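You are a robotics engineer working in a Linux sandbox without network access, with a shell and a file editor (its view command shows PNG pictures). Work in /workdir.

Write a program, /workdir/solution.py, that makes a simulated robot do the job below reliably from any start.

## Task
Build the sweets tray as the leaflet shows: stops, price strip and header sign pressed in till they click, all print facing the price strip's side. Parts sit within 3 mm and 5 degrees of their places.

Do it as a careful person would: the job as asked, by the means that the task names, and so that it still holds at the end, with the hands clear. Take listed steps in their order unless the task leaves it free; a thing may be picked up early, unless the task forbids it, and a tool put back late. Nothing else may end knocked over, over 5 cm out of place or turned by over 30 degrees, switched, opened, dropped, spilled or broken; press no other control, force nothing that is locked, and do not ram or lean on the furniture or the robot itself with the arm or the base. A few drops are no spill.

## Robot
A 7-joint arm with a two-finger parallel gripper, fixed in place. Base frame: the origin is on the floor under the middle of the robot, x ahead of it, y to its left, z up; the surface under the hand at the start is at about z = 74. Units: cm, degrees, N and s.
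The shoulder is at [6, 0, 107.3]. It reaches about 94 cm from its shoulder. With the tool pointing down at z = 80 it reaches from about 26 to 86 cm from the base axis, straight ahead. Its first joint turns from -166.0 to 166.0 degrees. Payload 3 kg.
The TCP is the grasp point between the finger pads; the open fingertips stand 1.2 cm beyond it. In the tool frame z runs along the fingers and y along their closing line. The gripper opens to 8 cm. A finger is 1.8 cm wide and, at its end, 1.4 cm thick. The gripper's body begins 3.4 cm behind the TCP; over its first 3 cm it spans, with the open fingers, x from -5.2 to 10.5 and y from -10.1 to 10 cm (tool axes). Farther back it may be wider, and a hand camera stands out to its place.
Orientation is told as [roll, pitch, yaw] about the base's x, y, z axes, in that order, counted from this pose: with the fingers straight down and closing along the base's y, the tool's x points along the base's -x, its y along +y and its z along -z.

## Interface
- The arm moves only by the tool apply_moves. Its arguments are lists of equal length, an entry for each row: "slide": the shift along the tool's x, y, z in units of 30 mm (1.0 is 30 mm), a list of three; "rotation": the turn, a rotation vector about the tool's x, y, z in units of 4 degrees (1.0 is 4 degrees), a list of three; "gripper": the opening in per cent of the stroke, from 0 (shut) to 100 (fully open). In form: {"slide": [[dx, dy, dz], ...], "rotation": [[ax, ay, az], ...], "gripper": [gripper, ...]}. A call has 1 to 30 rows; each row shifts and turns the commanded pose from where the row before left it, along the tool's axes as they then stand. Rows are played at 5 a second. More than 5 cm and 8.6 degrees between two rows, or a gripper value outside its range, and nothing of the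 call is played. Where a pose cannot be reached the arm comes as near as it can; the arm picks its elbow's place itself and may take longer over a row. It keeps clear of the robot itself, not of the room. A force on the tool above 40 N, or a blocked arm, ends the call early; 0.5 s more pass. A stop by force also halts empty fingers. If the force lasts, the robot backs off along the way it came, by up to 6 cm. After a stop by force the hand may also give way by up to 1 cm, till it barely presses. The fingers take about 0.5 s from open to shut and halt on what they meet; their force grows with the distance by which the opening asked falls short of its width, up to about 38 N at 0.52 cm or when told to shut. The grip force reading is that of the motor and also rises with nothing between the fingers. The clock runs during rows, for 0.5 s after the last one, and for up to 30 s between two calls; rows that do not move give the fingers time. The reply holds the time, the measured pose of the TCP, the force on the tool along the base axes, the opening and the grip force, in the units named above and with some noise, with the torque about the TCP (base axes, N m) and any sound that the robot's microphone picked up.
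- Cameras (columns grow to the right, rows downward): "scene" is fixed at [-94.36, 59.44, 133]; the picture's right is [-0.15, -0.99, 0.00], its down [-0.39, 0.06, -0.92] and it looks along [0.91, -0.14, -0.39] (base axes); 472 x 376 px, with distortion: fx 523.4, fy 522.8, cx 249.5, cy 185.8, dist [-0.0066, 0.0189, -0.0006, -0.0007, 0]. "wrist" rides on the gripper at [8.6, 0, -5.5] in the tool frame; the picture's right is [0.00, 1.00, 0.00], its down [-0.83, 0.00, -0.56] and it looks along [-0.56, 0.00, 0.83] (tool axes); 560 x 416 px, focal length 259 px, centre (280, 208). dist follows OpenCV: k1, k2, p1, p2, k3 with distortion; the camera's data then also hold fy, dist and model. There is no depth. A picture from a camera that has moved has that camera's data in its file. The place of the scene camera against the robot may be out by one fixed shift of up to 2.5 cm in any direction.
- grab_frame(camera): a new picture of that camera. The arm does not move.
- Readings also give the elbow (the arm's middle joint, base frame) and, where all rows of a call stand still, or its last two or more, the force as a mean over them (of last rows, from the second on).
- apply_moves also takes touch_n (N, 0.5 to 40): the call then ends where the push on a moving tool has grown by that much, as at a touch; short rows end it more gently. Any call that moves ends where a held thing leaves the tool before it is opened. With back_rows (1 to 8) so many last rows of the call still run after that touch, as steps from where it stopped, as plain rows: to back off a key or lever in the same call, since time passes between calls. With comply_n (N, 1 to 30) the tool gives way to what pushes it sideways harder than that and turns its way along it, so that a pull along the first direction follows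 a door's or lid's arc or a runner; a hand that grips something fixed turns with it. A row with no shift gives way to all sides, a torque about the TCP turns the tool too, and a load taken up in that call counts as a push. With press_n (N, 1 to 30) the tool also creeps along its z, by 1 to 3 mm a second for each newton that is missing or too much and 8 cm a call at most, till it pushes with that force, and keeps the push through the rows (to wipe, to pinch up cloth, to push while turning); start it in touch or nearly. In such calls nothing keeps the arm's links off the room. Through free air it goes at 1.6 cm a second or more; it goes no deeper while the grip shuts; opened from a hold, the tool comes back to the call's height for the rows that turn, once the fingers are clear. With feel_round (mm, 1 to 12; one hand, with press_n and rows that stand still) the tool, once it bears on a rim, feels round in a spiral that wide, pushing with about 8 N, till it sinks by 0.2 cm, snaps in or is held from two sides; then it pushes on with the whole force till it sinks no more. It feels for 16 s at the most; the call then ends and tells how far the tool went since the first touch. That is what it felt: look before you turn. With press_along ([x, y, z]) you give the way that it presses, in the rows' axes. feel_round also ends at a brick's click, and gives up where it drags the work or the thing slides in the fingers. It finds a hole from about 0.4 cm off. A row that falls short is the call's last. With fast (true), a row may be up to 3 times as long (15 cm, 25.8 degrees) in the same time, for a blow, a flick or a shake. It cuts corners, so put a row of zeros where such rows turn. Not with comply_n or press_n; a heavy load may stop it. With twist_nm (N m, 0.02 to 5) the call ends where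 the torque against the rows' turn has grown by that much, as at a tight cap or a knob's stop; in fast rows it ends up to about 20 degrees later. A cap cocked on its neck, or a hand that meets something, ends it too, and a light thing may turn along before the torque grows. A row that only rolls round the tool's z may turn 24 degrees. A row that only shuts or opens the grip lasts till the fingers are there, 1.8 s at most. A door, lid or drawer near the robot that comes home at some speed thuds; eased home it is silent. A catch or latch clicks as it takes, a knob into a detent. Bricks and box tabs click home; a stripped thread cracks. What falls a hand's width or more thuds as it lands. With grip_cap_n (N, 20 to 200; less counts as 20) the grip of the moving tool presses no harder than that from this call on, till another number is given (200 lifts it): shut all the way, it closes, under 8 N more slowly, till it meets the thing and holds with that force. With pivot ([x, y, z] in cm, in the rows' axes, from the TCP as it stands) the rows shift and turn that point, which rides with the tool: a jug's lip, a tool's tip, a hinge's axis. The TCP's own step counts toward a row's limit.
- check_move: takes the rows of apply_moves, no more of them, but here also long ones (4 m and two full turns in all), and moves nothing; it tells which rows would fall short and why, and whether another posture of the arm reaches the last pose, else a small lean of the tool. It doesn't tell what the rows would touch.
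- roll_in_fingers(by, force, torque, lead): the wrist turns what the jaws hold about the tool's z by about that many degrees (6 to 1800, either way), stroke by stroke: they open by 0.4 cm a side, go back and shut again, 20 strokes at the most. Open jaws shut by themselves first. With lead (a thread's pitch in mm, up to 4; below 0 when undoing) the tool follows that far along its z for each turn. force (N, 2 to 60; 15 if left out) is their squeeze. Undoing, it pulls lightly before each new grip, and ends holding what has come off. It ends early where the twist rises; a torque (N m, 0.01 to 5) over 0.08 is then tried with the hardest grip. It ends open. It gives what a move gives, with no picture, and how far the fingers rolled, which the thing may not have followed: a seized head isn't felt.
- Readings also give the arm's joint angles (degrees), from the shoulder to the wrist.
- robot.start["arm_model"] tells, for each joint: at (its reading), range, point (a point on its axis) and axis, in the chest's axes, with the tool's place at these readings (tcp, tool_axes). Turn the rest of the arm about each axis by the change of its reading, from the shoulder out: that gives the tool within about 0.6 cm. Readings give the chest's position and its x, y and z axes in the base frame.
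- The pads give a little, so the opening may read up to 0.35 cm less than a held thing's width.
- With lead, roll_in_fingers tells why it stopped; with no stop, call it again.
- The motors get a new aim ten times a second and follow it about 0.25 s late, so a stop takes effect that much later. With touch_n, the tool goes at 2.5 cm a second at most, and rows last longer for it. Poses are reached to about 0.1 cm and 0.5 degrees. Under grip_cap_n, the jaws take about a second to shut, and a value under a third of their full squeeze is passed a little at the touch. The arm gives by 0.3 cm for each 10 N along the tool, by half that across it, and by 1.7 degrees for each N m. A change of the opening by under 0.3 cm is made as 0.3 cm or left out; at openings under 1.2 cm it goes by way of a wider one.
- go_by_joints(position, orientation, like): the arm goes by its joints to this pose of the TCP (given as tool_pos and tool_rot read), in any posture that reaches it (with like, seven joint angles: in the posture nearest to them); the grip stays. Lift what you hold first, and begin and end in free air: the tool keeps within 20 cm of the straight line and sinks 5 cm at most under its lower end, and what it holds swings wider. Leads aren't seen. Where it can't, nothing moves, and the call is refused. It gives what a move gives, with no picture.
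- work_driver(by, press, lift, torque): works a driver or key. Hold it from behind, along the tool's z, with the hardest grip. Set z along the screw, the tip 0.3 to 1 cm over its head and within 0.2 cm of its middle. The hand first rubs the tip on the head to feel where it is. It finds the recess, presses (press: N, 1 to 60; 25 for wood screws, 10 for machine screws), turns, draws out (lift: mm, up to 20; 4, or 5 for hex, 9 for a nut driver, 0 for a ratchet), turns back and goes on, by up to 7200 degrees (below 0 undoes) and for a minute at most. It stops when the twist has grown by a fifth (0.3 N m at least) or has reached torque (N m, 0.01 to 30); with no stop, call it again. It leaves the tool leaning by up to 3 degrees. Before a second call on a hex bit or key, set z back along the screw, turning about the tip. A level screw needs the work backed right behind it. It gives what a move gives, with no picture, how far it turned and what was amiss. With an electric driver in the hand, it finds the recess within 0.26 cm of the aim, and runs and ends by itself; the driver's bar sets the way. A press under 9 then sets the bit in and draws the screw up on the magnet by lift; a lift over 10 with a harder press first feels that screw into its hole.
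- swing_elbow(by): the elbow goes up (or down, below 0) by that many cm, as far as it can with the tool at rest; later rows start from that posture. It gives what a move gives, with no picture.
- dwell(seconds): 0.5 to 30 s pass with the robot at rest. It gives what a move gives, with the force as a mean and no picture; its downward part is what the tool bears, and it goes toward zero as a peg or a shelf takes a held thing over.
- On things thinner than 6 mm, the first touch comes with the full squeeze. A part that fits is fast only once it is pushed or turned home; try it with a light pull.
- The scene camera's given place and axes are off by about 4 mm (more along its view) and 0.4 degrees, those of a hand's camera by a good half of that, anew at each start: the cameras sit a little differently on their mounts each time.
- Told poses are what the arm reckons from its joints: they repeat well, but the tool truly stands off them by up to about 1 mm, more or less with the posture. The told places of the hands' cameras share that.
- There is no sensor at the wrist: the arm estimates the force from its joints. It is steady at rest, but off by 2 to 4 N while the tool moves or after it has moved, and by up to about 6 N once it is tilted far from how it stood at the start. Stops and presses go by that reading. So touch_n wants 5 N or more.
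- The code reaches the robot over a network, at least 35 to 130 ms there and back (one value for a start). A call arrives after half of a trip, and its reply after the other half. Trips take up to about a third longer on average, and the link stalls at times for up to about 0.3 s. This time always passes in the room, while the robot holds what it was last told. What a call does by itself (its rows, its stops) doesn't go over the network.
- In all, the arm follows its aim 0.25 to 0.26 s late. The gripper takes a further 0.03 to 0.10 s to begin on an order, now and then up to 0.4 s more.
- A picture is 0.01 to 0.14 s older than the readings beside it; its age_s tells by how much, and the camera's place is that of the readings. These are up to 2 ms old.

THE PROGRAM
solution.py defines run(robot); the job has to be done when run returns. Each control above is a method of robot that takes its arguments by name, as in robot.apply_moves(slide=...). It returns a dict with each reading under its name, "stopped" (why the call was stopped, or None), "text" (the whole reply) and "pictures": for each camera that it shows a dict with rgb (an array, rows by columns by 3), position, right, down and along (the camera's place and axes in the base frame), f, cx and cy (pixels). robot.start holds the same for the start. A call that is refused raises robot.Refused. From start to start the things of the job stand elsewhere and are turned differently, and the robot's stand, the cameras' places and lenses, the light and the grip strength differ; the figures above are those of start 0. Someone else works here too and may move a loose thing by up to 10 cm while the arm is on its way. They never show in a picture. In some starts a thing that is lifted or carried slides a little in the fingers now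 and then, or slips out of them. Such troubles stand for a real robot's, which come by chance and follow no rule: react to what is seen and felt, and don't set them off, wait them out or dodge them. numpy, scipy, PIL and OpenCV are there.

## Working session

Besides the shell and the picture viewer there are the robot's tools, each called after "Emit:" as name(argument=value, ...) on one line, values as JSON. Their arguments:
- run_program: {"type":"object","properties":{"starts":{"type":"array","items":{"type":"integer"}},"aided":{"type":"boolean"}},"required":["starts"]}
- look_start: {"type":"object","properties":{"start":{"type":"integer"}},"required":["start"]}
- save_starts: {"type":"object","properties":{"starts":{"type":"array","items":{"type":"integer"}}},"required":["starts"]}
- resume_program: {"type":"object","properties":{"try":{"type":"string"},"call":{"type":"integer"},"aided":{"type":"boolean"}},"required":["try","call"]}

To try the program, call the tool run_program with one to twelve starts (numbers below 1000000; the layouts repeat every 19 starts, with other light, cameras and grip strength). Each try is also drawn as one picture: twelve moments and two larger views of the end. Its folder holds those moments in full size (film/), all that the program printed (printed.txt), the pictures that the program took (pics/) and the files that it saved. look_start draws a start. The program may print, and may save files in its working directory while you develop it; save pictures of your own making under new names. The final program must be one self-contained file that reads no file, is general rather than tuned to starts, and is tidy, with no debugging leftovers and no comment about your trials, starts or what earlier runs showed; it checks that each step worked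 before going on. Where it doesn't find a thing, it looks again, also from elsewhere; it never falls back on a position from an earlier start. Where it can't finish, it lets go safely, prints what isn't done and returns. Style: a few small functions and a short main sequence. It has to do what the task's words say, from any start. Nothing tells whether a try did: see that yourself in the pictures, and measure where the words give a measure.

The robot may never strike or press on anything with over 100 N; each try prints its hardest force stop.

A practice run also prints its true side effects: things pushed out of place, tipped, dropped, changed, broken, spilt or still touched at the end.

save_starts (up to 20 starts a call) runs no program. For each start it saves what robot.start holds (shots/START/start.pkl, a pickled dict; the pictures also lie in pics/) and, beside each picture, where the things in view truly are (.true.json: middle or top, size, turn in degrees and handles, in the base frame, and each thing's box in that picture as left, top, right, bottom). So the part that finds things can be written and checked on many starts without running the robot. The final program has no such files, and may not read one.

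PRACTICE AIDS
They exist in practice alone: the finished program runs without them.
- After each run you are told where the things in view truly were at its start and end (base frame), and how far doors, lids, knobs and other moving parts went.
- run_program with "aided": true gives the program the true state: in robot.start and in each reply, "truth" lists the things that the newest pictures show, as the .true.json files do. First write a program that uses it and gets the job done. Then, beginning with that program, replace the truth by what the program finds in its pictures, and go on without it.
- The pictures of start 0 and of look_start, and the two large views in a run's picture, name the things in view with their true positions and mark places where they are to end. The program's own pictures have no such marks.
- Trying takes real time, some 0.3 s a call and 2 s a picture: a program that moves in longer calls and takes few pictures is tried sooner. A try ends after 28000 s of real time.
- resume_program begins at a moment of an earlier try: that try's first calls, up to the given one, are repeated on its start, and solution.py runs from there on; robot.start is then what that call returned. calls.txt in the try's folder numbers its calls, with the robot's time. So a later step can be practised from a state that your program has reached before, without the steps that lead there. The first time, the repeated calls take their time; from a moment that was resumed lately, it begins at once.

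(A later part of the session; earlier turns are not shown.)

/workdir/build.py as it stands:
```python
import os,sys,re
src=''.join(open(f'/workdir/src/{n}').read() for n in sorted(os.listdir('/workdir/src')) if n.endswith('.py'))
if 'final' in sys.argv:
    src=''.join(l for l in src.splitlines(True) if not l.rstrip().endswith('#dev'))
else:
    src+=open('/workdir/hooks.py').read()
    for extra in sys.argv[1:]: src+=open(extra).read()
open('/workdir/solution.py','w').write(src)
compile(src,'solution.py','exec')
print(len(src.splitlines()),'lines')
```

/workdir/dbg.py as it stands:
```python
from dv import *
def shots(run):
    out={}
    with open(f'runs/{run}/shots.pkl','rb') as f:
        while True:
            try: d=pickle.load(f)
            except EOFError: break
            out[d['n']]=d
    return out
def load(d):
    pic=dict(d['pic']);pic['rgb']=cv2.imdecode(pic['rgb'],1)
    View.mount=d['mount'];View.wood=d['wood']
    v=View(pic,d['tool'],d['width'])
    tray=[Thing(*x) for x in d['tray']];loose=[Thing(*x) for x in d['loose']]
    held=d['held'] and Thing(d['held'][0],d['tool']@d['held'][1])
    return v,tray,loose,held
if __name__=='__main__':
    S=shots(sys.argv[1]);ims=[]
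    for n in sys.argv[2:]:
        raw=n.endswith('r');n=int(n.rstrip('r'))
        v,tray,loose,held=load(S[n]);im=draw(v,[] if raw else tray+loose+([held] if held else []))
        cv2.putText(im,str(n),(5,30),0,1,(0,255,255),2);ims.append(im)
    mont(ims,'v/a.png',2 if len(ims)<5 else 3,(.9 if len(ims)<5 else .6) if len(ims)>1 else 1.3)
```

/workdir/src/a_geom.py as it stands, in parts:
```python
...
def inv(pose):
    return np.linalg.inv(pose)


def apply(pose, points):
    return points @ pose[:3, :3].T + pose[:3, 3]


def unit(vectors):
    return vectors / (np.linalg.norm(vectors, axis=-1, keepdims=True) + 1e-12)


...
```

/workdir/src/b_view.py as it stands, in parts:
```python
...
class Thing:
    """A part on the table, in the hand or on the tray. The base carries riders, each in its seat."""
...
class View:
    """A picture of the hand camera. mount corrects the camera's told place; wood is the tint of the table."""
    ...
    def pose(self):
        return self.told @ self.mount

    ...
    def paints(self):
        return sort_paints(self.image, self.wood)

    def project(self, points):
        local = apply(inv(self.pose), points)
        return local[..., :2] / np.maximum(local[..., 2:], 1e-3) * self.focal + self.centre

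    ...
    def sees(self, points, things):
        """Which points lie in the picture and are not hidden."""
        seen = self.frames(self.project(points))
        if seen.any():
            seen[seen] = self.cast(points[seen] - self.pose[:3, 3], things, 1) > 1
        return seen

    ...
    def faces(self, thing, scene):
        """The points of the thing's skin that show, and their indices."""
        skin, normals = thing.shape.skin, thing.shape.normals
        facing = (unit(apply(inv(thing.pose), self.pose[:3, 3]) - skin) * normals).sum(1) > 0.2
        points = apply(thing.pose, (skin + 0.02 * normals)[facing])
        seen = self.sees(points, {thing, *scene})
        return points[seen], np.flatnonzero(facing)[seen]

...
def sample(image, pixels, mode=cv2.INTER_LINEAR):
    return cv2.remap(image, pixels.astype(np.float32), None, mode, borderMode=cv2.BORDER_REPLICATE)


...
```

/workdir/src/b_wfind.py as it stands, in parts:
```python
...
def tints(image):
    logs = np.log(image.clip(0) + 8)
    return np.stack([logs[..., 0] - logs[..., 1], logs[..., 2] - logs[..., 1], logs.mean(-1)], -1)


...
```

View /workdir/runs/019_start31/film.png

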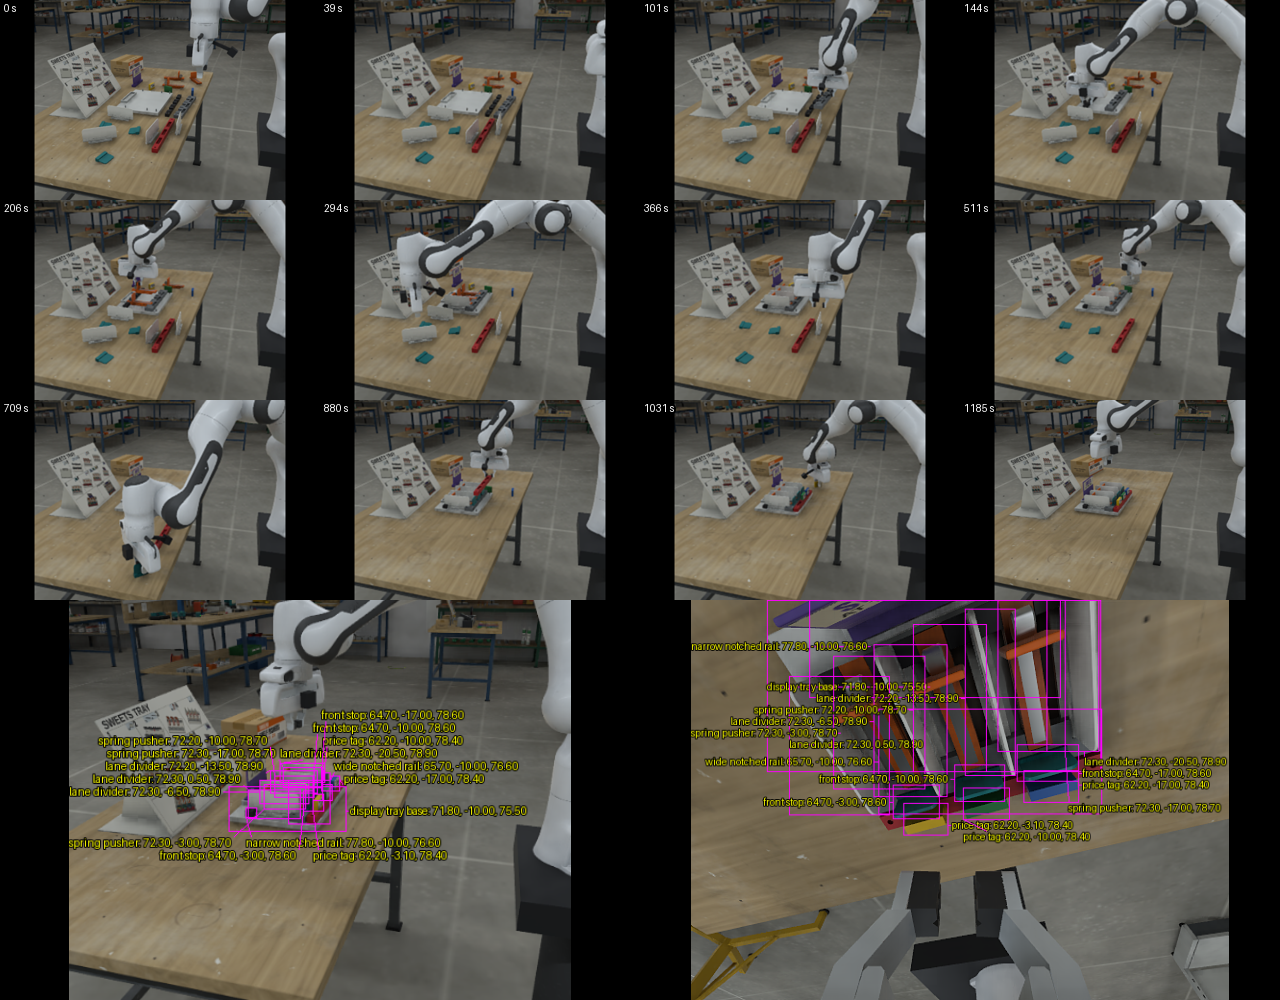

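```bash
cd /workdir && export OMP_NUM_THREADS=1 OPENBLAS_NUM_THREADS=1 && cat > t17.py <<'E'
from dbg import *
import glob,os
ims=[]
for r in sorted(glob.glob('runs/019_*'))[:6]:
    S=shots(os.path.basename(r));N=max(S)
    base=S[N]['tray'][0][1]
    vs=[load(S[n])[0] for n in range(N-3,N+1)]
    side=[(v.pose[:3,3]-base[:3,3])@base[:3,1] for v in vs]
    for k in (np.argmin(side),np.argmax(side)):
        ims.append(cv2.resize(vs[k].image.clip(0,255).astype(np.uint8),None,fx=.75,fy=.75,interpolation=cv2.INTER_AREA))
cv2.imwrite('v/a.png',np.vstack([np.hstack(ims[i:i+4]) for i in range(0,len(ims),4)])[...,::-1])
E
python t17.py
```

```text
(no output)
```

View /workdir/v/a.png

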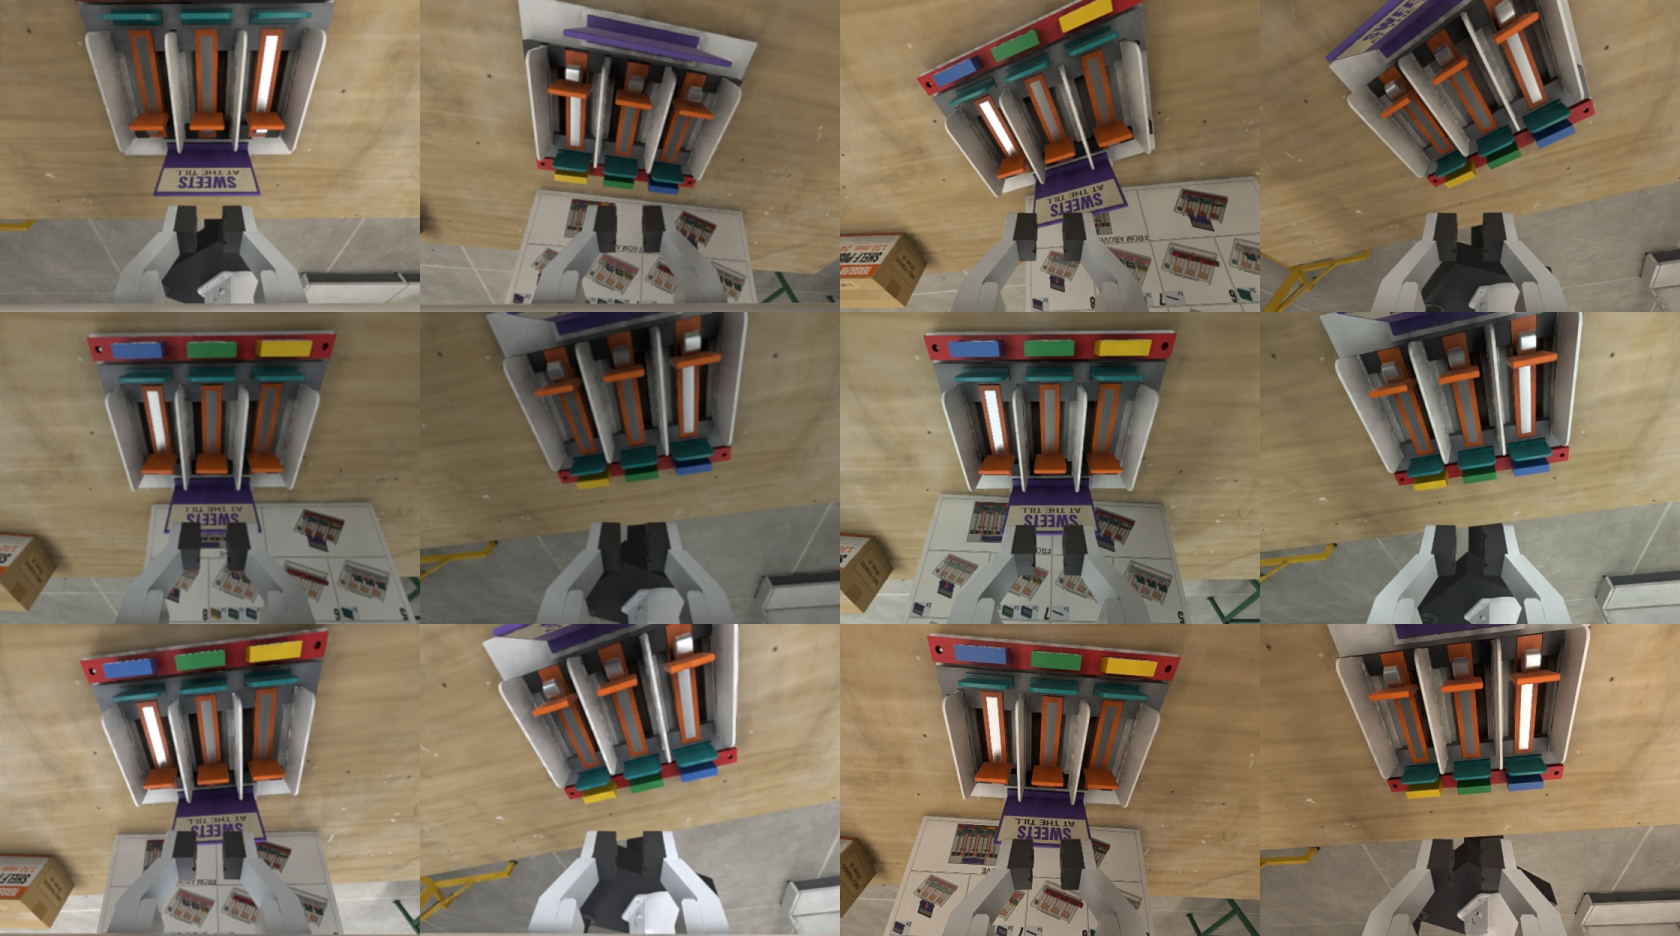

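```bash
cd /workdir && export OMP_NUM_THREADS=1 OPENBLAS_NUM_THREADS=1 && cat > t18.py <<'E'
from dbg import *
import glob,os
ims=[]
for r in ['019_start31','019_start37','019_start25']:
    S=shots(r)
    for side in (-1,1):
        best=None
        for n,d in S.items():
            L=[Thing(*x) for x in d['loose'] if x[0]=='strip']
            if not L: continue
            v,tray,loose,held=load(d)
            xs,zs=np.meshgrid(np.linspace(-14,14,840)*-side,np.linspace(3,-1,120))
            pts=apply(L[0].pose,np.dstack([xs,np.full_like(xs,1.1*side),zs]))
            ok=v.sees(pts[40:80:10,30:-30:20].reshape(-1,3),[t for t in loose+tray if t.name!='strip'])&(apply(inv(v.pose),pts[60,420])[2]>3)
            e=v.pose[:3,3]-pts[60,420]
            sc=ok.mean()**3*(unit(e)@L[0].pose[:3,1]*side)/np.linalg.norm(e)
            if best is None or sc>best[0]: best=(sc,v,pts)
        ims.append(sample(best[1].image,best[1].project(best[2])).clip(0,255).astype(np.uint8))
cv2.imwrite('v/a.png',np.vstack(ims)[...,::-1])
S=shots('019_start31')
v,tray,loose,held=load(S[66])
t=[t for t in loose if t.name=='strip'][0]
p,_=v.faces(t,loose+tray);c,r=v.project(p).round().astype(int).T
print({k:m[r,c].mean().round(2) for k,m in v.paints.items()}, np.percentile((tints(v.image)-View.wood)[r,c],[10,50,90],axis=0))
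E
python t18.py; awk '$2=="strip"{print FILENAME,$5}' runs/01[79]_*/track.txt | awk '{s[$1]+=$2;n[$1]++} END{for(k in s) print k, s[k]/n[k]}' | sort -k2 -n | head -5
```

```text
{'wood': np.float64(0.0), 'plain': np.float64(0.73), 'blue': np.float64(0.0), 'teal': np.float64(0.0), 'green': np.float64(0.0), 'yellow': np.float64(0.0), 'orange': np.float64(0.02), 'red': np.float64(0.25), 'purple': np.float64(0.0), 'white': np.float64(0.73), 'grey': np.float64(0.01), 'black': np.float64(0.0), 'any': np.float64(1.0)} [[-0.13  0.18 -1.1 ]
 [-0.13  0.23  0.47]
 [ 1.02  0.29  0.49]]
runs/019_start31/track.txt 0.86
runs/019_start19/track.txt 0.872941
runs/017_start32/track.txt 0.87625
runs/019_start23/track.txt 0.898889
runs/019_start25/track.txt 0.899048
```

View /workdir/v/a.png

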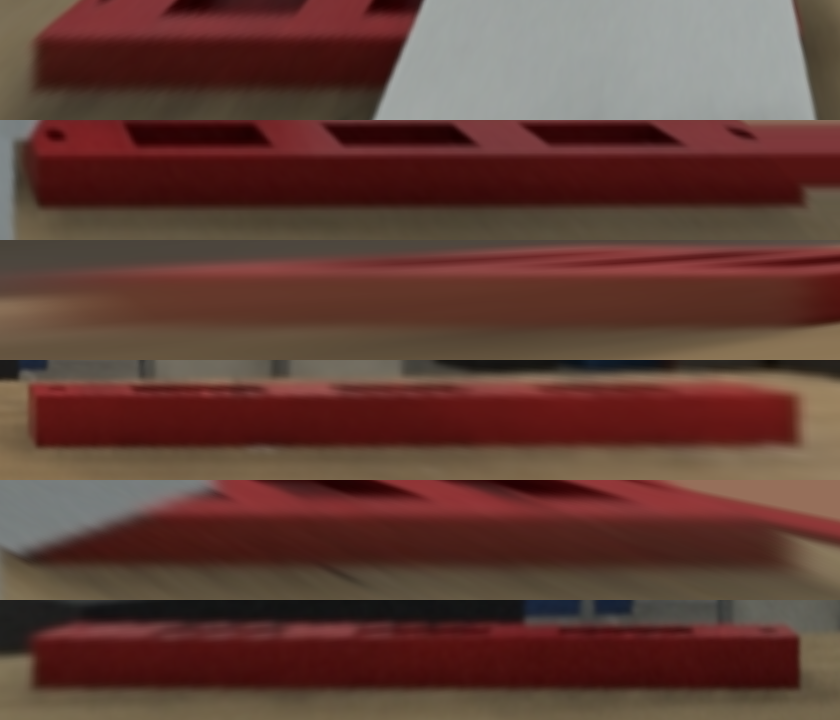

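```bash
cd /workdir && python build.py final && grep -nE "log\(|#dev|keep\(|note\(|truth|open\(|pickle|traceback" solution.py | grep -v "bench.open\|self.open\|def open\|np.log"; cp solution.py old/final_020.py; md5sum solution.py; grep -n "^\s*#" solution.py
```

```text
1693 lines
eb5a01a576334a37782c6f2dd82f40f4  solution.py
24:# What a failed step raises; a picture that makes no sense can also break off a fit.
28:# ---------------------------------------------------------------- poses and convex solids
191:# ---------------------------------------------------------------- the parts
252:# ---------------------------------------------------------------- pictures
384:# How far a thing may give in a fit: along x, y, z (cm) and about them (degrees).
392:# How far from an edge its line is looked for, round by round (cm).
427:# ---------------------------------------------------------------- finding things
429:# Hues as (log red/green, log blue/green) against the table top, and the brightness bands of the greys.
439:# Where a thing shows its paint, if not all over.
722:# ---------------------------------------------------------------- the arm
900:# ---------------------------------------------------------------- grips and room for the hand
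918:# Where each part can be pinched: the closing axis, the width there, and places for the TCP.
1121:# ---------------------------------------------------------------- keeping track of the table
1123:# The leaflet's steps: for each part its name, its seat's x and y on the base, and its height over the deck.
1359:# ---------------------------------------------------------------- handling the parts
1361:# The strip is let go on its pins, as the fingers find no room lower down.
1565:# ---------------------------------------------------------------- the order of the work
```

Emit:
run_program(starts=[1901,1902,1903,1904,1905,1906,1907,1908,1909,1910,1911,1912])

```text
start 1901: the program ran to its end; ended at 1462 s after 740 calls; force stops 0; side effects: none; picture: runs/020_start1901/film.png
truly, at the start (base frame, cm): display tray base middle [47.2, 47.2, 75.5], turned -45.0 degrees; narrow notched rail middle [36.6, 36.6, 74.8], turned -45.0 degrees; wide notched rail middle [40.5, 24.1, 74.8], turned -47.0 degrees; lane divider middle [40.7, 71.3, 77.1], turned 34.0 degrees; lane divider middle [6.0, 55.8, 77.1], turned 46.0 degrees; lane divider middle [25.9, 73.2, 77.1], turned -50.0 degrees; lane divider middle [7.9, 77.7, 77.1], turned -16.0 degrees; spring pusher middle [56.2, 27.6, 76.9], turned -56.0 degrees; price tag middle [58.8, 6.6, 75.8], turned -150.0 degrees; spring pusher middle [62.8, 19.3, 76.9], turned 103.0 degrees; price tag middle [67.3, 42.7, 75.8], turned -13.0 degrees; spring pusher middle [78.4, 7.1, 76.9], turned 40.0 degrees; price tag middle [78.1, 22.8, 75.8], turned -40.0 degrees; front stop middle [24.0, 55.1, 74.5], turned 70.0 degrees; front stop middle [32.0, 84.1, 74.5], turned 165.0 degrees; front stop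 middle [35.4, 66.9, 74.5], turned -52.0 degrees
truly, at the end (base frame, cm): display tray base middle [47.2, 47.2, 75.5], turned -45.0 degrees; narrow notched rail middle [51.5, 51.4, 76.6], turned 135.0 degrees; wide notched rail middle [42.9, 43.0, 76.6], turned -45.0 degrees; lane divider middle [45.0, 50.0, 78.9], turned -45.0 degrees; lane divider middle [55.0, 40.1, 78.9], turned -46.0 degrees; lane divider middle [40.1, 55.0, 78.9], turned 135.0 degrees; lane divider middle [50.1, 45.2, 78.9], turned 135.0 degrees; spring pusher middle [42.6, 52.5, 78.7], turned -45.0 degrees; price tag middle [35.5, 45.4, 78.4], turned -45.0 degrees; spring pusher middle [52.5, 42.6, 78.7], turned -45.0 degrees; price tag middle [40.5, 40.5, 78.4], turned -45.0 degrees; spring pusher middle [47.5, 47.5, 78.7], turned -45.0 degrees; price tag middle [45.4, 35.5, 78.4], turned -45.0 degrees; front stop middle [37.2, 47.2, 78.6], turned -45.0 degrees; front stop middle [47.1, 37.3, 78.6], turned -45.0 degrees; front stop middle [42.2, 42.3, 78.6], turned -45.0 degrees
Trying again: the arm was stopped on its way.
Trying again: the arm was stopped on its way.
Trying again: the arm was stopped on its way.
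Trying again: the arm was stopped on its way.
The tray is built.

start 1902: the program ran to its end; ended at 976 s after 513 calls; force stops 0; side effects: none; picture: runs/020_start1902/film.png
truly, at the start (base frame, cm): display tray base middle [50.8, 36.6, 75.5], turned -45.0 degrees; narrow notched rail middle [39.4, 24.9, 74.8], turned -45.0 degrees; wide notched rail middle [35.2, 20.8, 74.8], turned -46.0 degrees; lane divider middle [31.6, 69.5, 77.1], turned -20.0 degrees; lane divider middle [39.3, 54.0, 77.1], turned -30.0 degrees; lane divider middle [24.2, 51.4, 77.1], turned 118.0 degrees; lane divider middle [20.2, 60.6, 77.1], turned 167.0 degrees; spring pusher middle [56.5, 14.7, 76.9], turned -29.0 degrees; price tag middle [59.1, 2.9, 75.8], turned 58.0 degrees; spring pusher middle [67.6, 14.5, 76.9], turned -49.0 degrees; price tag middle [65.8, 2.5, 75.8], turned -146.0 degrees; spring pusher middle [76.3, 8.7, 76.9], turned -66.0 degrees; price tag middle [47.9, 8.5, 75.8], turned -178.0 degrees; front stop middle [33.3, 45.1, 74.5], turned 48.0 degrees; front stop middle [26.8, 38.7, 74.5], turned 57.0 degrees; front stop middle [13.9, 42.6, 74.5], turned 147.0 degrees
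truly, at the end (base frame, cm): display tray base middle [50.8, 36.7, 75.5], turned -45.0 degrees; narrow notched rail middle [55.0, 40.9, 76.6], turned -45.0 degrees; wide notched rail middle [46.4, 32.3, 76.6], turned -45.0 degrees; lane divider middle [48.7, 39.5, 78.9], turned -45.0 degrees; lane divider middle [58.6, 29.6, 78.9], turned 135.0 degrees; lane divider middle [53.5, 34.5, 78.9], turned 135.0 degrees; lane divider middle [43.7, 44.5, 78.9], turned -45.0 degrees; spring pusher middle [51.1, 37.0, 78.7], turned -45.0 degrees; price tag middle [39.0, 34.9, 78.4], turned -45.0 degrees; spring pusher middle [56.1, 32.1, 78.7], turned -45.0 degrees; price tag middle [44.0, 29.9, 78.4], turned -45.0 degrees; spring pusher middle [46.2, 41.9, 78.7], turned -45.0 degrees; price tag middle [48.9, 24.9, 78.4], turned -45.0 degrees; front stop middle [40.8, 36.6, 78.6], turned -45.0 degrees; front stop middle [45.7, 31.6, 78.6], turned -45.0 degrees; front stop middle [50.7, 26.7, 78.6], turned -45.0 degrees
Trying again: the stop is not where it was.
The tray is built.

start 1903: the program ran to its end; ended at 1019 s after 525 calls; force stops 0; side effects: none; picture: runs/020_start1903/film.png
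truly, at the start (base frame, cm): display tray base middle [47.2, 47.3, 75.5], turned -45.0 degrees; narrow notched rail middle [36.9, 33.3, 74.8], turned -42.0 degrees; wide notched rail middle [55.1, 26.7, 74.8], turned 44.0 degrees; lane divider middle [25.1, 84.9, 77.1], turned 22.0 degrees; lane divider middle [26.2, 53.8, 77.1], turned -71.0 degrees; lane divider middle [19.7, 60.7, 77.1], turned -70.0 degrees; lane divider middle [12.7, 47.2, 77.1], turned -121.0 degrees; spring pusher middle [77.4, 45.3, 76.9], turned -128.0 degrees; price tag middle [62.0, 3.9, 75.8], turned -129.0 degrees; spring pusher middle [59.6, 21.7, 76.9], turned -51.0 degrees; price tag middle [64.9, 10.1, 75.8], turned 108.0 degrees; spring pusher middle [69.7, 13.4, 76.9], turned 44.0 degrees; price tag middle [25.1, 36.9, 75.8], turned -85.0 degrees; front stop middle [20.0, 78.1, 74.5], turned 4.0 degrees; front stop middle [42.4, 70.5, 74.5], turned 114.0 degrees; front stop middle [32.7, 68.5, 74.5], turned 133.0 degrees
truly, at the end (base frame, cm): display tray base middle [47.2, 47.3, 75.5], turned -45.0 degrees; narrow notched rail middle [51.4, 51.5, 76.6], turned -45.0 degrees; wide notched rail middle [42.9, 42.9, 76.6], turned -45.0 degrees; lane divider middle [55.0, 40.2, 78.9], turned 135.0 degrees; lane divider middle [45.1, 50.1, 78.9], turned 135.0 degrees; lane divider middle [40.1, 54.9, 78.9], turned 135.0 degrees; lane divider middle [50.1, 45.1, 78.9], turned 135.0 degrees; spring pusher middle [52.5, 42.6, 78.7], turned -45.0 degrees; price tag middle [35.5, 45.4, 78.4], turned -45.0 degrees; spring pusher middle [42.6, 52.5, 78.7], turned -45.0 degrees; price tag middle [40.5, 40.5, 78.4], turned -45.0 degrees; spring pusher middle [47.6, 47.5, 78.7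], turned -45.0 degrees; price tag middle [45.4, 35.5, 78.4], turned -45.0 degrees; front stop middle [47.2, 37.3, 78.6], turned 135.0 degrees; front stop middle [42.2, 42.2, 78.6], turned -45.0 degrees; front stop middle [37.3, 47.2, 78.6], turned 135.0 degrees
Trying again: the arm was stopped on its way.
The tray is built.

start 1904: the program ran to its end; ended at 1096 s after 553 calls; force stops 0; side effects: none; picture: runs/020_start1904/film.png
truly, at the start (base frame, cm): display tray base middle [60.4, 38.3, 75.5], turned -34.0 degrees; narrow notched rail middle [49.4, 24.7, 74.8], turned -41.0 degrees; wide notched rail middle [48.2, 15.8, 74.8], turned -48.0 degrees; lane divider middle [51.4, 55.7, 77.1], turned -43.0 degrees; lane divider middle [47.9, 61.9, 77.1], turned -63.0 degrees; lane divider middle [34.6, 60.6, 77.1], turned -33.0 degrees; lane divider middle [36.7, 75.5, 77.1], turned -88.0 degrees; spring pusher middle [67.0, 16.2, 76.9], turned -56.0 degrees; price tag middle [87.7, -7.2, 75.8], turned 3.0 degrees; spring pusher middle [76.9, 13.7, 76.9], turned -62.0 degrees; price tag middle [71.8, -3.7, 75.8], turned 48.0 degrees; spring pusher middle [84.5, 7.7, 76.9], turned 135.0 degrees; price tag middle [70.6, 2.8, 75.8], turned -45.0 degrees; front stop middle [36.9, 44.6, 74.5], turned 43.0 degrees; front stop middle [15.2, 64.2, 74.5], turned 60.0 degrees; front stop middle [39.5, 52.6, 74.5], turned 112.0 degrees
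truly, at the end (base frame, cm): display tray base middle [60.4, 38.3, 75.5], turned -34.0 degrees; narrow notched rail middle [63.8, 43.1, 76.6], turned -34.0 degrees; wide notched rail middle [57.0, 33.2, 76.6], turned -34.0 degrees; lane divider middle [52.0, 44.5, 78.9], turned 146.0 degrees; lane divider middle [57.8, 40.6, 78.9], turned 145.0 degrees; lane divider middle [63.6, 36.6, 78.9], turned 145.0 degrees; lane divider middle [69.4, 32.7, 78.9], turned -35.0 degrees; spring pusher middle [60.7, 38.6, 78.7], turned -34.0 degrees; price tag middle [49.3, 34.3, 78.4], turned -34.0 degrees; spring pusher middle [54.9, 42.6, 78.7], turned -34.0 degrees; price tag middle [55.1, 30.4, 78.4], turned -34.0 degrees; spring pusher middle [66.5, 34.6, 78.7], turned -35.0 degrees; price tag middle [60.8, 26.4, 78.4], turned -34.0 degrees; front stop middle [62.2, 28.5, 78.6], turned -34.0 degrees; front stop middle [50.7, 36.4, 78.6], turned 146.0 degrees; front stop middle [56.5, 32.4, 78.6], turned -34.0 degrees
Trying again: the stop is not where it was.
Trying again: the stop is not where it was.
The tray is built.

start 1905: the program ran to its end; ended at 999 s after 508 calls; force stops 0; side effects: none; picture: runs/020_start1905/film.png
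truly, at the start (base frame, cm): display tray base middle [50.8, 36.6, 75.5], turned -45.0 degrees; narrow notched rail middle [40.5, 26.4, 74.8], turned -41.0 degrees; wide notched rail middle [35.2, 21.3, 74.8], turned -41.0 degrees; lane divider middle [40.5, 52.4, 77.1], turned -63.0 degrees; lane divider middle [35.7, 59.6, 77.1], turned 147.0 degrees; lane divider middle [29.5, 69.5, 77.1], turned 62.0 degrees; lane divider middle [28.8, 42.5, 77.1], turned 106.0 degrees; spring pusher middle [58.9, 17.5, 76.9], turned -46.0 degrees; price tag middle [48.9, 11.7, 75.8], turned -163.0 degrees; spring pusher middle [64.7, 9.8, 76.9], turned -34.0 degrees; price tag middle [83.7, 5.9, 75.8], turned 150.0 degrees; spring pusher middle [71.9, -0.3, 76.9], turned -170.0 degrees; price tag middle [85.9, 27.4, 75.8], turned 130.0 degrees; front stop middle [19.9, 67.8, 74.5], turned 13.0 degrees; front stop middle [22.6, 54.3, 74.5], turned 45.0 degrees; front stop middle [8.3, 60.8, 74.5], turned 153.0 degrees
truly, at the end (base frame, cm): display tray base middle [50.8, 36.7, 75.5], turned -45.0 degrees; narrow notched rail middle [55.0, 40.9, 76.6], turned -45.0 degrees; wide notched rail middle [46.5, 32.3, 76.6], turned -45.0 degrees; lane divider middle [58.6, 29.6, 78.9], turned -45.0 degrees; lane divider middle [48.7, 39.5, 78.9], turned -45.0 degrees; lane divider middle [43.6, 44.4, 78.9], turned 135.0 degrees; lane divider middle [53.6, 34.5, 78.9], turned -45.0 degrees; spring pusher middle [56.1, 32.1, 78.7], turned -45.0 degrees; price tag middle [39.0, 34.9, 78.4], turned -45.0 degrees; spring pusher middle [46.1, 41.9, 78.7], turned -45.0 degrees; price tag middle [44.0, 29.9, 78.4], turned -45.0 degrees; spring pusher middle [51.1, 37.0, 78.7],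 turned -45.0 degrees; price tag middle [48.9, 24.9, 78.4], turned -45.0 degrees; front stop middle [50.7, 26.7, 78.6], turned -45.0 degrees; front stop middle [40.8, 36.6, 78.6], turned -45.0 degrees; front stop middle [45.8, 31.6, 78.6], turned -45.0 degrees
Trying again: the arm was stopped on its way.
The tray is built.

start 1906: the program ran to its end; ended at 1109 s after 577 calls; force stops 0; side effects: none; picture: runs/020_start1906/film.png
truly, at the start (base frame, cm): display tray base middle [50.8, 43.7, 75.5], turned -45.0 degrees; narrow notched rail middle [40.1, 33.0, 74.8], turned -48.0 degrees; wide notched rail middle [35.0, 29.8, 74.8], turned -42.0 degrees; lane divider middle [39.5, 62.7, 77.1], turned -74.0 degrees; lane divider middle [20.1, 57.2, 77.1], turned 40.0 degrees; lane divider middle [26.6, 84.8, 77.1], turned -161.0 degrees; lane divider middle [33.0, 75.8, 77.1], turned -54.0 degrees; spring pusher middle [78.9, 13.9, 76.9], turned -60.0 degrees; price tag middle [62.1, 28.1, 75.8], turned -94.0 degrees; spring pusher middle [66.9, 16.2, 76.9], turned -69.0 degrees; price tag middle [75.3, -3.0, 75.8], turned -107.0 degrees; spring pusher middle [51.3, 12.1, 76.9], turned -156.0 degrees; price tag middle [68.3, 33.5, 75.8], turned -146.0 degrees; front stop middle [33.7, 52.5, 74.5], turned -39.0 degrees; front stop middle [13.7, 67.5, 74.5], turned -72.0 degrees; front stop middle [27.9, 58.6, 74.5], turned 152.0 degrees
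truly, at the end (base frame, cm): display tray base middle [50.8, 43.7, 75.5], turned -45.0 degrees; narrow notched rail middle [54.9, 48.0, 76.6], turned -45.0 degrees; wide notched rail middle [46.4, 39.4, 76.6], turned -45.0 degrees; lane divider middle [43.7, 51.5, 78.9], turned 135.0 degrees; lane divider middle [48.6, 46.6, 78.9], turned 135.0 degrees; lane divider middle [58.5, 36.7, 78.9], turned -45.0 degrees; lane divider middle [53.5, 41.6, 78.9], turned -45.0 degrees; spring pusher middle [46.1, 49.0, 78.7], turned -45.0 degrees; price tag middle [39.0, 41.9, 78.4], turned -45.0 degrees; spring pusher middle [56.1, 39.2, 78.7], turned -45.0 degrees; price tag middle [44.0, 37.0, 78.4], turned -45.0 degrees; spring pusher middle [51.1, 44.1, 78.7], turned -45.0 degrees; price tag middle [48.9, 32.0, 78.4], turned -45.0 degrees; front stop middle [50.7, 33.8, 78.6], turned -45.0 degrees; front stop middle [45.7, 38.7, 78.6], turned -45.0 degrees; front stop middle [40.8, 43.7, 78.6], turned -45.0 degrees
Trying again: the arm was stopped on its way.
The tray is built.

start 1907: the program ran to its end; ended at 956 s after 503 calls; force stops 0; side effects: none; picture: runs/020_start1907/film.png
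truly, at the start (base frame, cm): display tray base middle [54.3, 47.3, 75.5], turned -45.0 degrees; narrow notched rail middle [43.4, 37.1, 74.8], turned -41.0 degrees; wide notched rail middle [51.7, 20.0, 74.8], turned -48.0 degrees; lane divider middle [38.8, 58.7, 77.1], turned -28.0 degrees; lane divider middle [25.6, 57.5, 77.1], turned -131.0 degrees; lane divider middle [32.7, 76.8, 77.1], turned -49.0 degrees; lane divider middle [26.4, 85.3, 77.1], turned 131.0 degrees; spring pusher middle [62.5, 24.6, 76.9], turned -44.0 degrees; price tag middle [75.1, 3.2, 75.8], turned 89.0 degrees; spring pusher middle [68.1, 20.9, 76.9], turned -47.0 degrees; price tag middle [84.3, 8.7, 75.8], turned 87.0 degrees; spring pusher middle [70.9, 14.0, 76.9], turned -50.0 degrees; price tag middle [81.6, 18.6, 75.8], turned 150.0 degrees; front stop middle [27.3, 40.6, 74.5], turned 110.0 degrees; front stop middle [21.7, 50.8, 76.3], turned 137.0 degrees; front stop middle [45.8, 77.1, 74.5], turned 176.0 degrees
truly, at the end (base frame, cm): display tray base middle [54.3, 47.3, 75.5], turned -45.0 degrees; narrow notched rail middle [58.5, 51.5, 76.6], turned -45.0 degrees; wide notched rail middle [50.0, 42.9, 76.6], turned -45.0 degrees; lane divider middle [52.1, 50.0, 78.9], turned 135.0 degrees; lane divider middle [47.2, 55.0, 78.9], turned 135.0 degrees; lane divider middle [57.1, 45.2, 78.9], turned -45.0 degrees; lane divider middle [62.1, 40.2, 78.9], turned 135.0 degrees; spring pusher middle [54.6, 47.5, 78.7], turned -45.0 degrees; price tag middle [42.6, 45.4, 78.4], turned -45.0 degrees; spring pusher middle [59.6, 42.6, 78.7], turned -45.0 degrees; price tag middle [47.5, 40.5, 78.4], turned -45.0 degrees; spring pusher middle [49.7, 52.6, 78.7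], turned -45.0 degrees; price tag middle [52.5, 35.5, 78.4], turned -45.0 degrees; front stop middle [49.3, 42.2, 78.6], turned -45.0 degrees; front stop middle [44.3, 47.2, 78.6], turned 135.0 degrees; front stop middle [54.2, 37.3, 78.6], turned 135.0 degrees
The tray is built.

start 1908: the program ran to its end; ended at 904 s after 470 calls; force stops 0; side effects: none; picture: runs/020_start1908/film.png
truly, at the start (base frame, cm): display tray base middle [47.2, 40.2, 75.5], turned -45.0 degrees; narrow notched rail middle [35.4, 29.2, 74.8], turned -47.0 degrees; wide notched rail middle [30.5, 26.1, 74.8], turned -47.0 degrees; lane divider middle [26.8, 50.1, 77.1], turned -76.0 degrees; lane divider middle [6.6, 47.2, 77.1], turned 56.0 degrees; lane divider middle [15.3, 78.4, 77.1], turned 54.0 degrees; lane divider middle [15.2, 62.5, 77.1], turned 47.0 degrees; spring pusher middle [84.5, 5.0, 76.9], turned 39.0 degrees; price tag middle [58.6, 10.7, 75.8], turned -174.0 degrees; spring pusher middle [68.3, 24.3, 76.9], turned 81.0 degrees; price tag middle [65.2, 13.5, 75.8], turned 163.0 degrees; spring pusher middle [73.9, -4.4, 76.9], turned 107.0 degrees; price tag middle [73.0, 7.5, 75.8], turned 54.0 degrees; front stop middle [10.7, 57.8, 74.5], turned -83.0 degrees; front stop middle [31.4, 72.8, 74.5], turned 59.0 degrees; front stop middle [15.0, 37.5, 74.5], turned 10.0 degrees
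truly, at the end (base frame, cm): display tray base middle [47.2, 40.2, 75.5], turned -45.0 degrees; narrow notched rail middle [51.4, 44.4, 76.6], turned 135.0 degrees; wide notched rail middle [42.9, 35.9, 76.6], turned -45.0 degrees; lane divider middle [50.0, 38.1, 78.9], turned -45.0 degrees; lane divider middle [55.0, 33.1, 78.9], turned -45.0 degrees; lane divider middle [40.0, 47.9, 78.9], turned -45.0 degrees; lane divider middle [45.0, 43.0, 78.9], turned -45.0 degrees; spring pusher middle [42.5, 45.4, 78.7], turned -45.0 degrees; price tag middle [35.5, 38.4, 78.4], turned -45.0 degrees; spring pusher middle [52.5, 35.6, 78.7], turned -45.0 degrees; price tag middle [40.5, 33.4, 78.4], turned -45.0 degrees; spring pusher middle [47.5, 40.6, 78.7], turned -45.0 degrees; price tag middle [45.4, 28.4, 78.4], turned -46.0 degrees; front stop middle [42.2, 35.2, 78.6], turned 135.0 degrees; front stop middle [37.2, 40.1, 78.6], turned -45.0 degrees; front stop middle [47.1, 30.3, 78.6], turned -45.0 degrees
The tray is built.

start 1909: the program ran to its end; ended at 989 s after 501 calls; force stops 0; side effects: none; picture: runs/020_start1909/film.png
truly, at the start (base frame, cm): display tray base middle [50.8, 36.6, 75.5], turned -45.0 degrees; narrow notched rail middle [40.8, 25.9, 74.8], turned -47.0 degrees; wide notched rail middle [37.1, 18.7, 74.8], turned -44.0 degrees; lane divider middle [33.7, 51.6, 77.1], turned -37.0 degrees; lane divider middle [38.4, 47.4, 77.1], turned -44.0 degrees; lane divider middle [25.9, 69.7, 77.1], turned -41.0 degrees; lane divider middle [22.5, 52.4, 77.1], turned 104.0 degrees; spring pusher middle [75.4, -8.7, 76.9], turned 104.0 degrees; price tag middle [59.3, 10.4, 75.8], turned 138.0 degrees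; spring pusher middle [65.3, 16.7, 76.9], turned -42.0 degrees; price tag middle [54.4, 15.0, 75.8], turned -166.0 degrees; spring pusher middle [75.1, 4.8, 76.9], turned -45.0 degrees; price tag middle [62.7, 5.7, 75.8], turned 10.0 degrees; front stop middle [45.0, 59.8, 74.5], turned 132.0 degrees; front stop middle [31.3, 61.9, 74.5], turned 108.0 degrees; front stop middle [18.5, 33.8, 74.5], turned 154.0 degrees
truly, at the end (base frame, cm): display tray base middle [50.8, 36.6, 75.5], turned -45.0 degrees; narrow notched rail middle [54.9, 40.8, 76.6], turned -45.0 degrees; wide notched rail middle [46.4, 32.4, 76.6], turned -45.0 degrees; lane divider middle [43.6, 44.4, 78.9], turned -45.0 degrees; lane divider middle [58.4, 29.5, 78.9], turned 135.0 degrees; lane divider middle [48.5, 39.5, 78.9], turned -45.0 degrees; lane divider middle [53.5, 34.5, 78.9], turned -45.0 degrees; spring pusher middle [46.1, 42.0, 78.7], turned -45.0 degrees; price tag middle [39.0, 34.8, 78.4], turned -45.0 degrees; spring pusher middle [55.9, 32.0, 78.7], turned -45.0 degrees; price tag middle [44.0, 29.9, 78.4], turned -45.0 degrees; spring pusher middle [51.0, 37.0, 78.7], turned -45.0 degrees; price tag middle [48.9, 25.0, 78.4], turned -45.0 degrees; front stop middle [45.7, 31.6, 78.6], turned -45.0 degrees; front stop middle [40.8, 36.6, 78.6], turned -45.0 degrees; front stop middle [50.7, 26.7, 78.6], turned -45.0 degrees
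Trying again: the strip is not where it was.
The tray is built.

start 1910: the program ran to its end; ended at 959 s after 493 calls; force stops 0; side effects: none; picture: runs/020_start1910/film.png
truly, at the start (base frame, cm): display tray base middle [43.7, 43.7, 75.5], turned -45.0 degrees; narrow notched rail middle [34.8, 29.1, 74.8], turned -44.0 degrees; wide notched rail middle [27.1, 29.7, 74.8], turned -45.0 degrees; lane divider middle [0.9, 76.0, 77.1], turned 105.0 degrees; lane divider middle [22.2, 81.3, 77.1], turned -174.0 degrees; lane divider middle [33.3, 78.9, 77.1], turned -46.0 degrees; lane divider middle [15.0, 54.9, 77.1], turned 16.0 degrees; spring pusher middle [53.6, 27.1, 76.9], turned -32.0 degrees; price tag middle [72.5, 16.8, 75.8], turned -36.0 degrees; spring pusher middle [57.5, 18.5, 76.9], turned 140.0 degrees; price tag middle [60.4, 2.1, 75.8], turned -125.0 degrees; spring pusher middle [67.7, 9.0, 76.9], turned -132.0 degrees; price tag middle [42.8, 13.6, 75.8], turned 125.0 degrees; front stop middle [11.6, 68.0, 74.5], turned 121.0 degrees; front stop middle [36.0, 68.4, 74.5], turned -148.0 degrees; front stop middle [28.2, 62.5, 74.5], turned 3.0 degrees
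truly, at the end (base frame, cm): display tray base middle [43.7, 43.7, 75.5], turned -45.0 degrees; narrow notched rail middle [47.8, 48.0, 76.6], turned 135.0 degrees; wide notched rail middle [39.4, 39.4, 76.6], turned -45.0 degrees; lane divider middle [36.5, 51.5, 78.9], turned -45.0 degrees; lane divider middle [46.4, 41.6, 78.9], turned -45.0 degrees; lane divider middle [51.4, 36.7, 78.9], turned 135.0 degrees; lane divider middle [41.5, 46.6, 78.9], turned -45.0 degrees; spring pusher middle [48.9, 39.1, 78.7], turned -45.0 degrees; price tag middle [31.9, 41.9, 78.4], turned -45.0 degrees; spring pusher middle [44.0, 44.0, 78.7], turned -45.0 degrees; price tag middle [36.9, 37.0, 78.4], turned -45.0 degrees; spring pusher middle [39.0, 49.0, 78.7], turned -45.0 degrees; price tag middle [41.8, 32.0, 78.4], turned -45.0 degrees; front stop middle [33.7, 43.6, 78.6], turned 135.0 degrees; front stop middle [43.6, 33.8, 78.6], turned -45.0 degrees; front stop middle [38.6, 38.7, 78.6], turned 135.0 degrees
The tray is built.

start 1911: the program ran to its end; ended at 1319 s after 661 calls; force stops 0; side effects: none; picture: runs/020_start1911/film.png
truly, at the start (base frame, cm): display tray base middle [54.3, 47.3, 75.5], turned -45.0 degrees; narrow notched rail middle [43.7, 36.6, 74.8], turned -45.0 degrees; wide notched rail middle [44.3, 28.8, 74.8], turned -47.0 degrees; lane divider middle [32.0, 57.1, 77.1], turned -51.0 degrees; lane divider middle [19.5, 60.4, 77.1], turned -14.0 degrees; lane divider middle [30.3, 69.5, 77.1], turned -37.0 degrees; lane divider middle [30.4, 79.3, 77.1], turned 152.0 degrees; spring pusher middle [63.1, 29.5, 76.9], turned -43.0 degrees; price tag middle [64.6, 11.6, 75.8], turned -42.0 degrees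; spring pusher middle [74.2, 26.9, 76.9], turned 144.0 degrees; price tag middle [91.6, 23.8, 75.8], turned -103.0 degrees; spring pusher middle [74.5, 16.5, 76.9], turned -48.0 degrees; price tag middle [82.6, 8.7, 75.8], turned 48.0 degrees; front stop middle [46.4, 69.5, 74.5], turned 154.0 degrees; front stop middle [40.9, 75.3, 74.5], turned 95.0 degrees; front stop middle [32.4, 48.5, 74.5], turned -153.0 degrees
truly, at the end (base frame, cm): display tray base middle [54.3, 47.3, 75.5], turned -45.0 degrees; narrow notched rail middle [58.5, 51.4, 76.6], turned -45.0 degrees; wide notched rail middle [50.0, 42.9, 76.6], turned -45.0 degrees; lane divider middle [57.1, 45.0, 78.9], turned 135.0 degrees; lane divider middle [47.2, 54.9, 78.9], turned 135.0 degrees; lane divider middle [52.2, 50.0, 78.9], turned 135.0 degrees; lane divider middle [62.1, 40.1, 78.9], turned -45.0 degrees; spring pusher middle [54.6, 47.5, 78.7], turned -45.0 degrees; price tag middle [42.6, 45.4, 78.4], turned -45.0 degrees; spring pusher middle [49.6, 52.5, 78.7], turned -45.0 degrees; price tag middle [47.6, 40.5, 78.4], turned -45.0 degrees; spring pusher middle [59.6, 42.6, 78.7], turned -45.0 degrees; price tag middle [52.5, 35.5, 78.4], turned -45.0 degrees; front stop middle [44.4, 47.2, 78.6], turned -45.0 degrees; front stop middle [54.3, 37.3, 78.6], turned -45.0 degrees; front stop middle [49.3, 42.2, 78.6], turned -45.0 degrees
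Trying again: the arm was stopped on its way.
Trying again: the arm was stopped on its way.
The tray is built.

start 1912: the program ran to its end; ended at 1275 s after 635 calls; force stops 0; side effects: none; picture: runs/020_start1912/film.png
truly, at the start (base frame, cm): display tray base middle [71.8, -10.0, 75.5], turned -90.0 degrees; narrow notched rail middle [56.8, -10.0, 74.8], turned -90.0 degrees; wide notched rail middle [50.7, -9.5, 74.8], turned -94.0 degrees; lane divider middle [56.9, 23.2, 77.1], turned -4.0 degrees; lane divider middle [76.3, 10.9, 77.1], turned -94.0 degrees; lane divider middle [48.6, 13.8, 77.1], turned -174.0 degrees; lane divider middle [75.7, 30.7, 77.1], turned 122.0 degrees; spring pusher middle [64.0, -36.6, 76.9], turned -90.0 degrees; price tag middle [75.4, -30.6, 75.8], turned -106.0 degrees; spring pusher middle [67.2, -51.2, 76.9], turned 94.0 degrees; price tag middle [64.8, -28.2, 75.8], turned -18.0 degrees; spring pusher middle [53.1, -50.0, 76.9], turned -144.0 degrees; price tag middle [50.6, -27.2, 75.8], turned 98.0 degrees; front stop middle [68.4, 41.1, 74.5], turned -101.0 degrees; front stop middle [79.6, 18.7, 74.5], turned -77.0 degrees; front stop middle [65.9, 19.9, 74.5], turned 103.0 degrees
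truly, at the end (base frame, cm): display tray base middle [71.8, -10.0, 75.5], turned -90.0 degrees; narrow notched rail middle [77.8, -10.0, 76.6], turned -90.0 degrees; wide notched rail middle [65.7, -10.0, 76.6], turned -90.0 degrees; lane divider middle [72.3, -6.5, 78.9], turned -90.0 degrees; lane divider middle [72.3, -13.5, 78.9], turned 90.0 degrees; lane divider middle [72.2, -20.5, 78.9], turned -90.0 degrees; lane divider middle [72.3, 0.5, 78.9], turned -90.0 degrees; spring pusher middle [72.2, -17.0, 78.7], turned -90.0 degrees; price tag middle [62.2, -3.0, 78.4], turned -90.0 degrees; spring pusher middle [72.2, -3.0, 78.7], turned -90.0 degrees; price tag middle [62.2, -10.0, 78.4], turned -90.0 degrees; spring pusher middle [72.3, -10.0, 78.7], turned -90.0 degrees; price tag middle [62.3, -17.0, 78.4], turned -90.0 degrees; front stop middle [64.7, -3.0, 78.6], turned -90.0 degrees; front stop middle [64.7, -10.0, 78.6], turned -90.0 degrees; front stop middle [64.7, -17.0, 78.6], turned -90.0 degrees
Trying again: the arm was stopped on its way.
Trying again: the narrow rail did not come up.
Trying again: the arm was stopped on its way.
Trying again: the header has shifted.
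Trying again: the header has shifted.
Trying again: the header has shifted.
Trying again: the header has shifted.
Trying again: the header has shifted.
Trying again: the header has shifted.
Trying again: the header has shifted.
Trying again: the header has shifted.
Trying again: the header has shifted.
Stopped: the header has shifted. Not set in: ['header']. Not clicked: [].
```

```bash
cd /workdir && ls runs/020_start1912 runs/020_start1912/pics | head -20; ls runs/020_start1912/pics | wc -l; tail -45 runs/020_start1912/calls.txt | cut -c1-260
```

```text
runs/020_start1912:
calls.txt
film
film.png
pics
printed.txt
solution.py

runs/020_start1912/pics:
000_scene.json
000_scene.png
000_wrist.json
000_wrist.png
004_wrist.json
004_wrist.png
006_wrist.json
006_wrist.png
009_wrist.json
009_wrist.png
011_wrist.json
342
591 1190.2 s grab_frame
592 1192.3 s apply_moves
593 1192.5 s grab_frame
594 1200.4 s apply_moves
595 1201.5 s swing_elbow
596 1201.7 s grab_frame
597 1204.0 s apply_moves
598 1204.2 s grab_frame
599 1212.0 s apply_moves
600 1213.3 s apply_moves
601 1214.3 s swing_elbow
602 1214.4 s grab_frame
603 1215.3 s apply_moves
604 1215.5 s grab_frame
605 1223.4 s apply_moves
606 1224.8 s swing_elbow
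607 1225.0 s grab_frame
608 1228.5 s apply_moves
609 1228.6 s grab_frame
610 1230.2 s apply_moves
611 1232.2 s apply_moves
612 1235.5 s apply_moves
613 1236.9 s apply_moves
614 1238.1 s swing_elbow
615 1238.2 s grab_frame
616 1240.8 s apply_moves
617 1240.9 s grab_frame
618 1244.9 s apply_moves
619 1246.5 s swing_elbow
620 1246.6 s grab_frame
621 1250.3 s apply_moves
622 1250.5 s grab_frame
623 1252.0 s apply_moves
624 1254.1 s apply_moves
625 1258.8 s apply_moves
626 1260.7 s apply_moves
627 1261.7 s swing_elbow
628 1261.8 s grab_frame
629 1262.8 s apply_moves
630 1262.9 s grab_frame
631 1270.8 s apply_moves
632 1272.0 s swing_elbow
633 1272.2 s grab_frame
634 1274.7 s apply_moves
635 1274.9 s grab_frame
```

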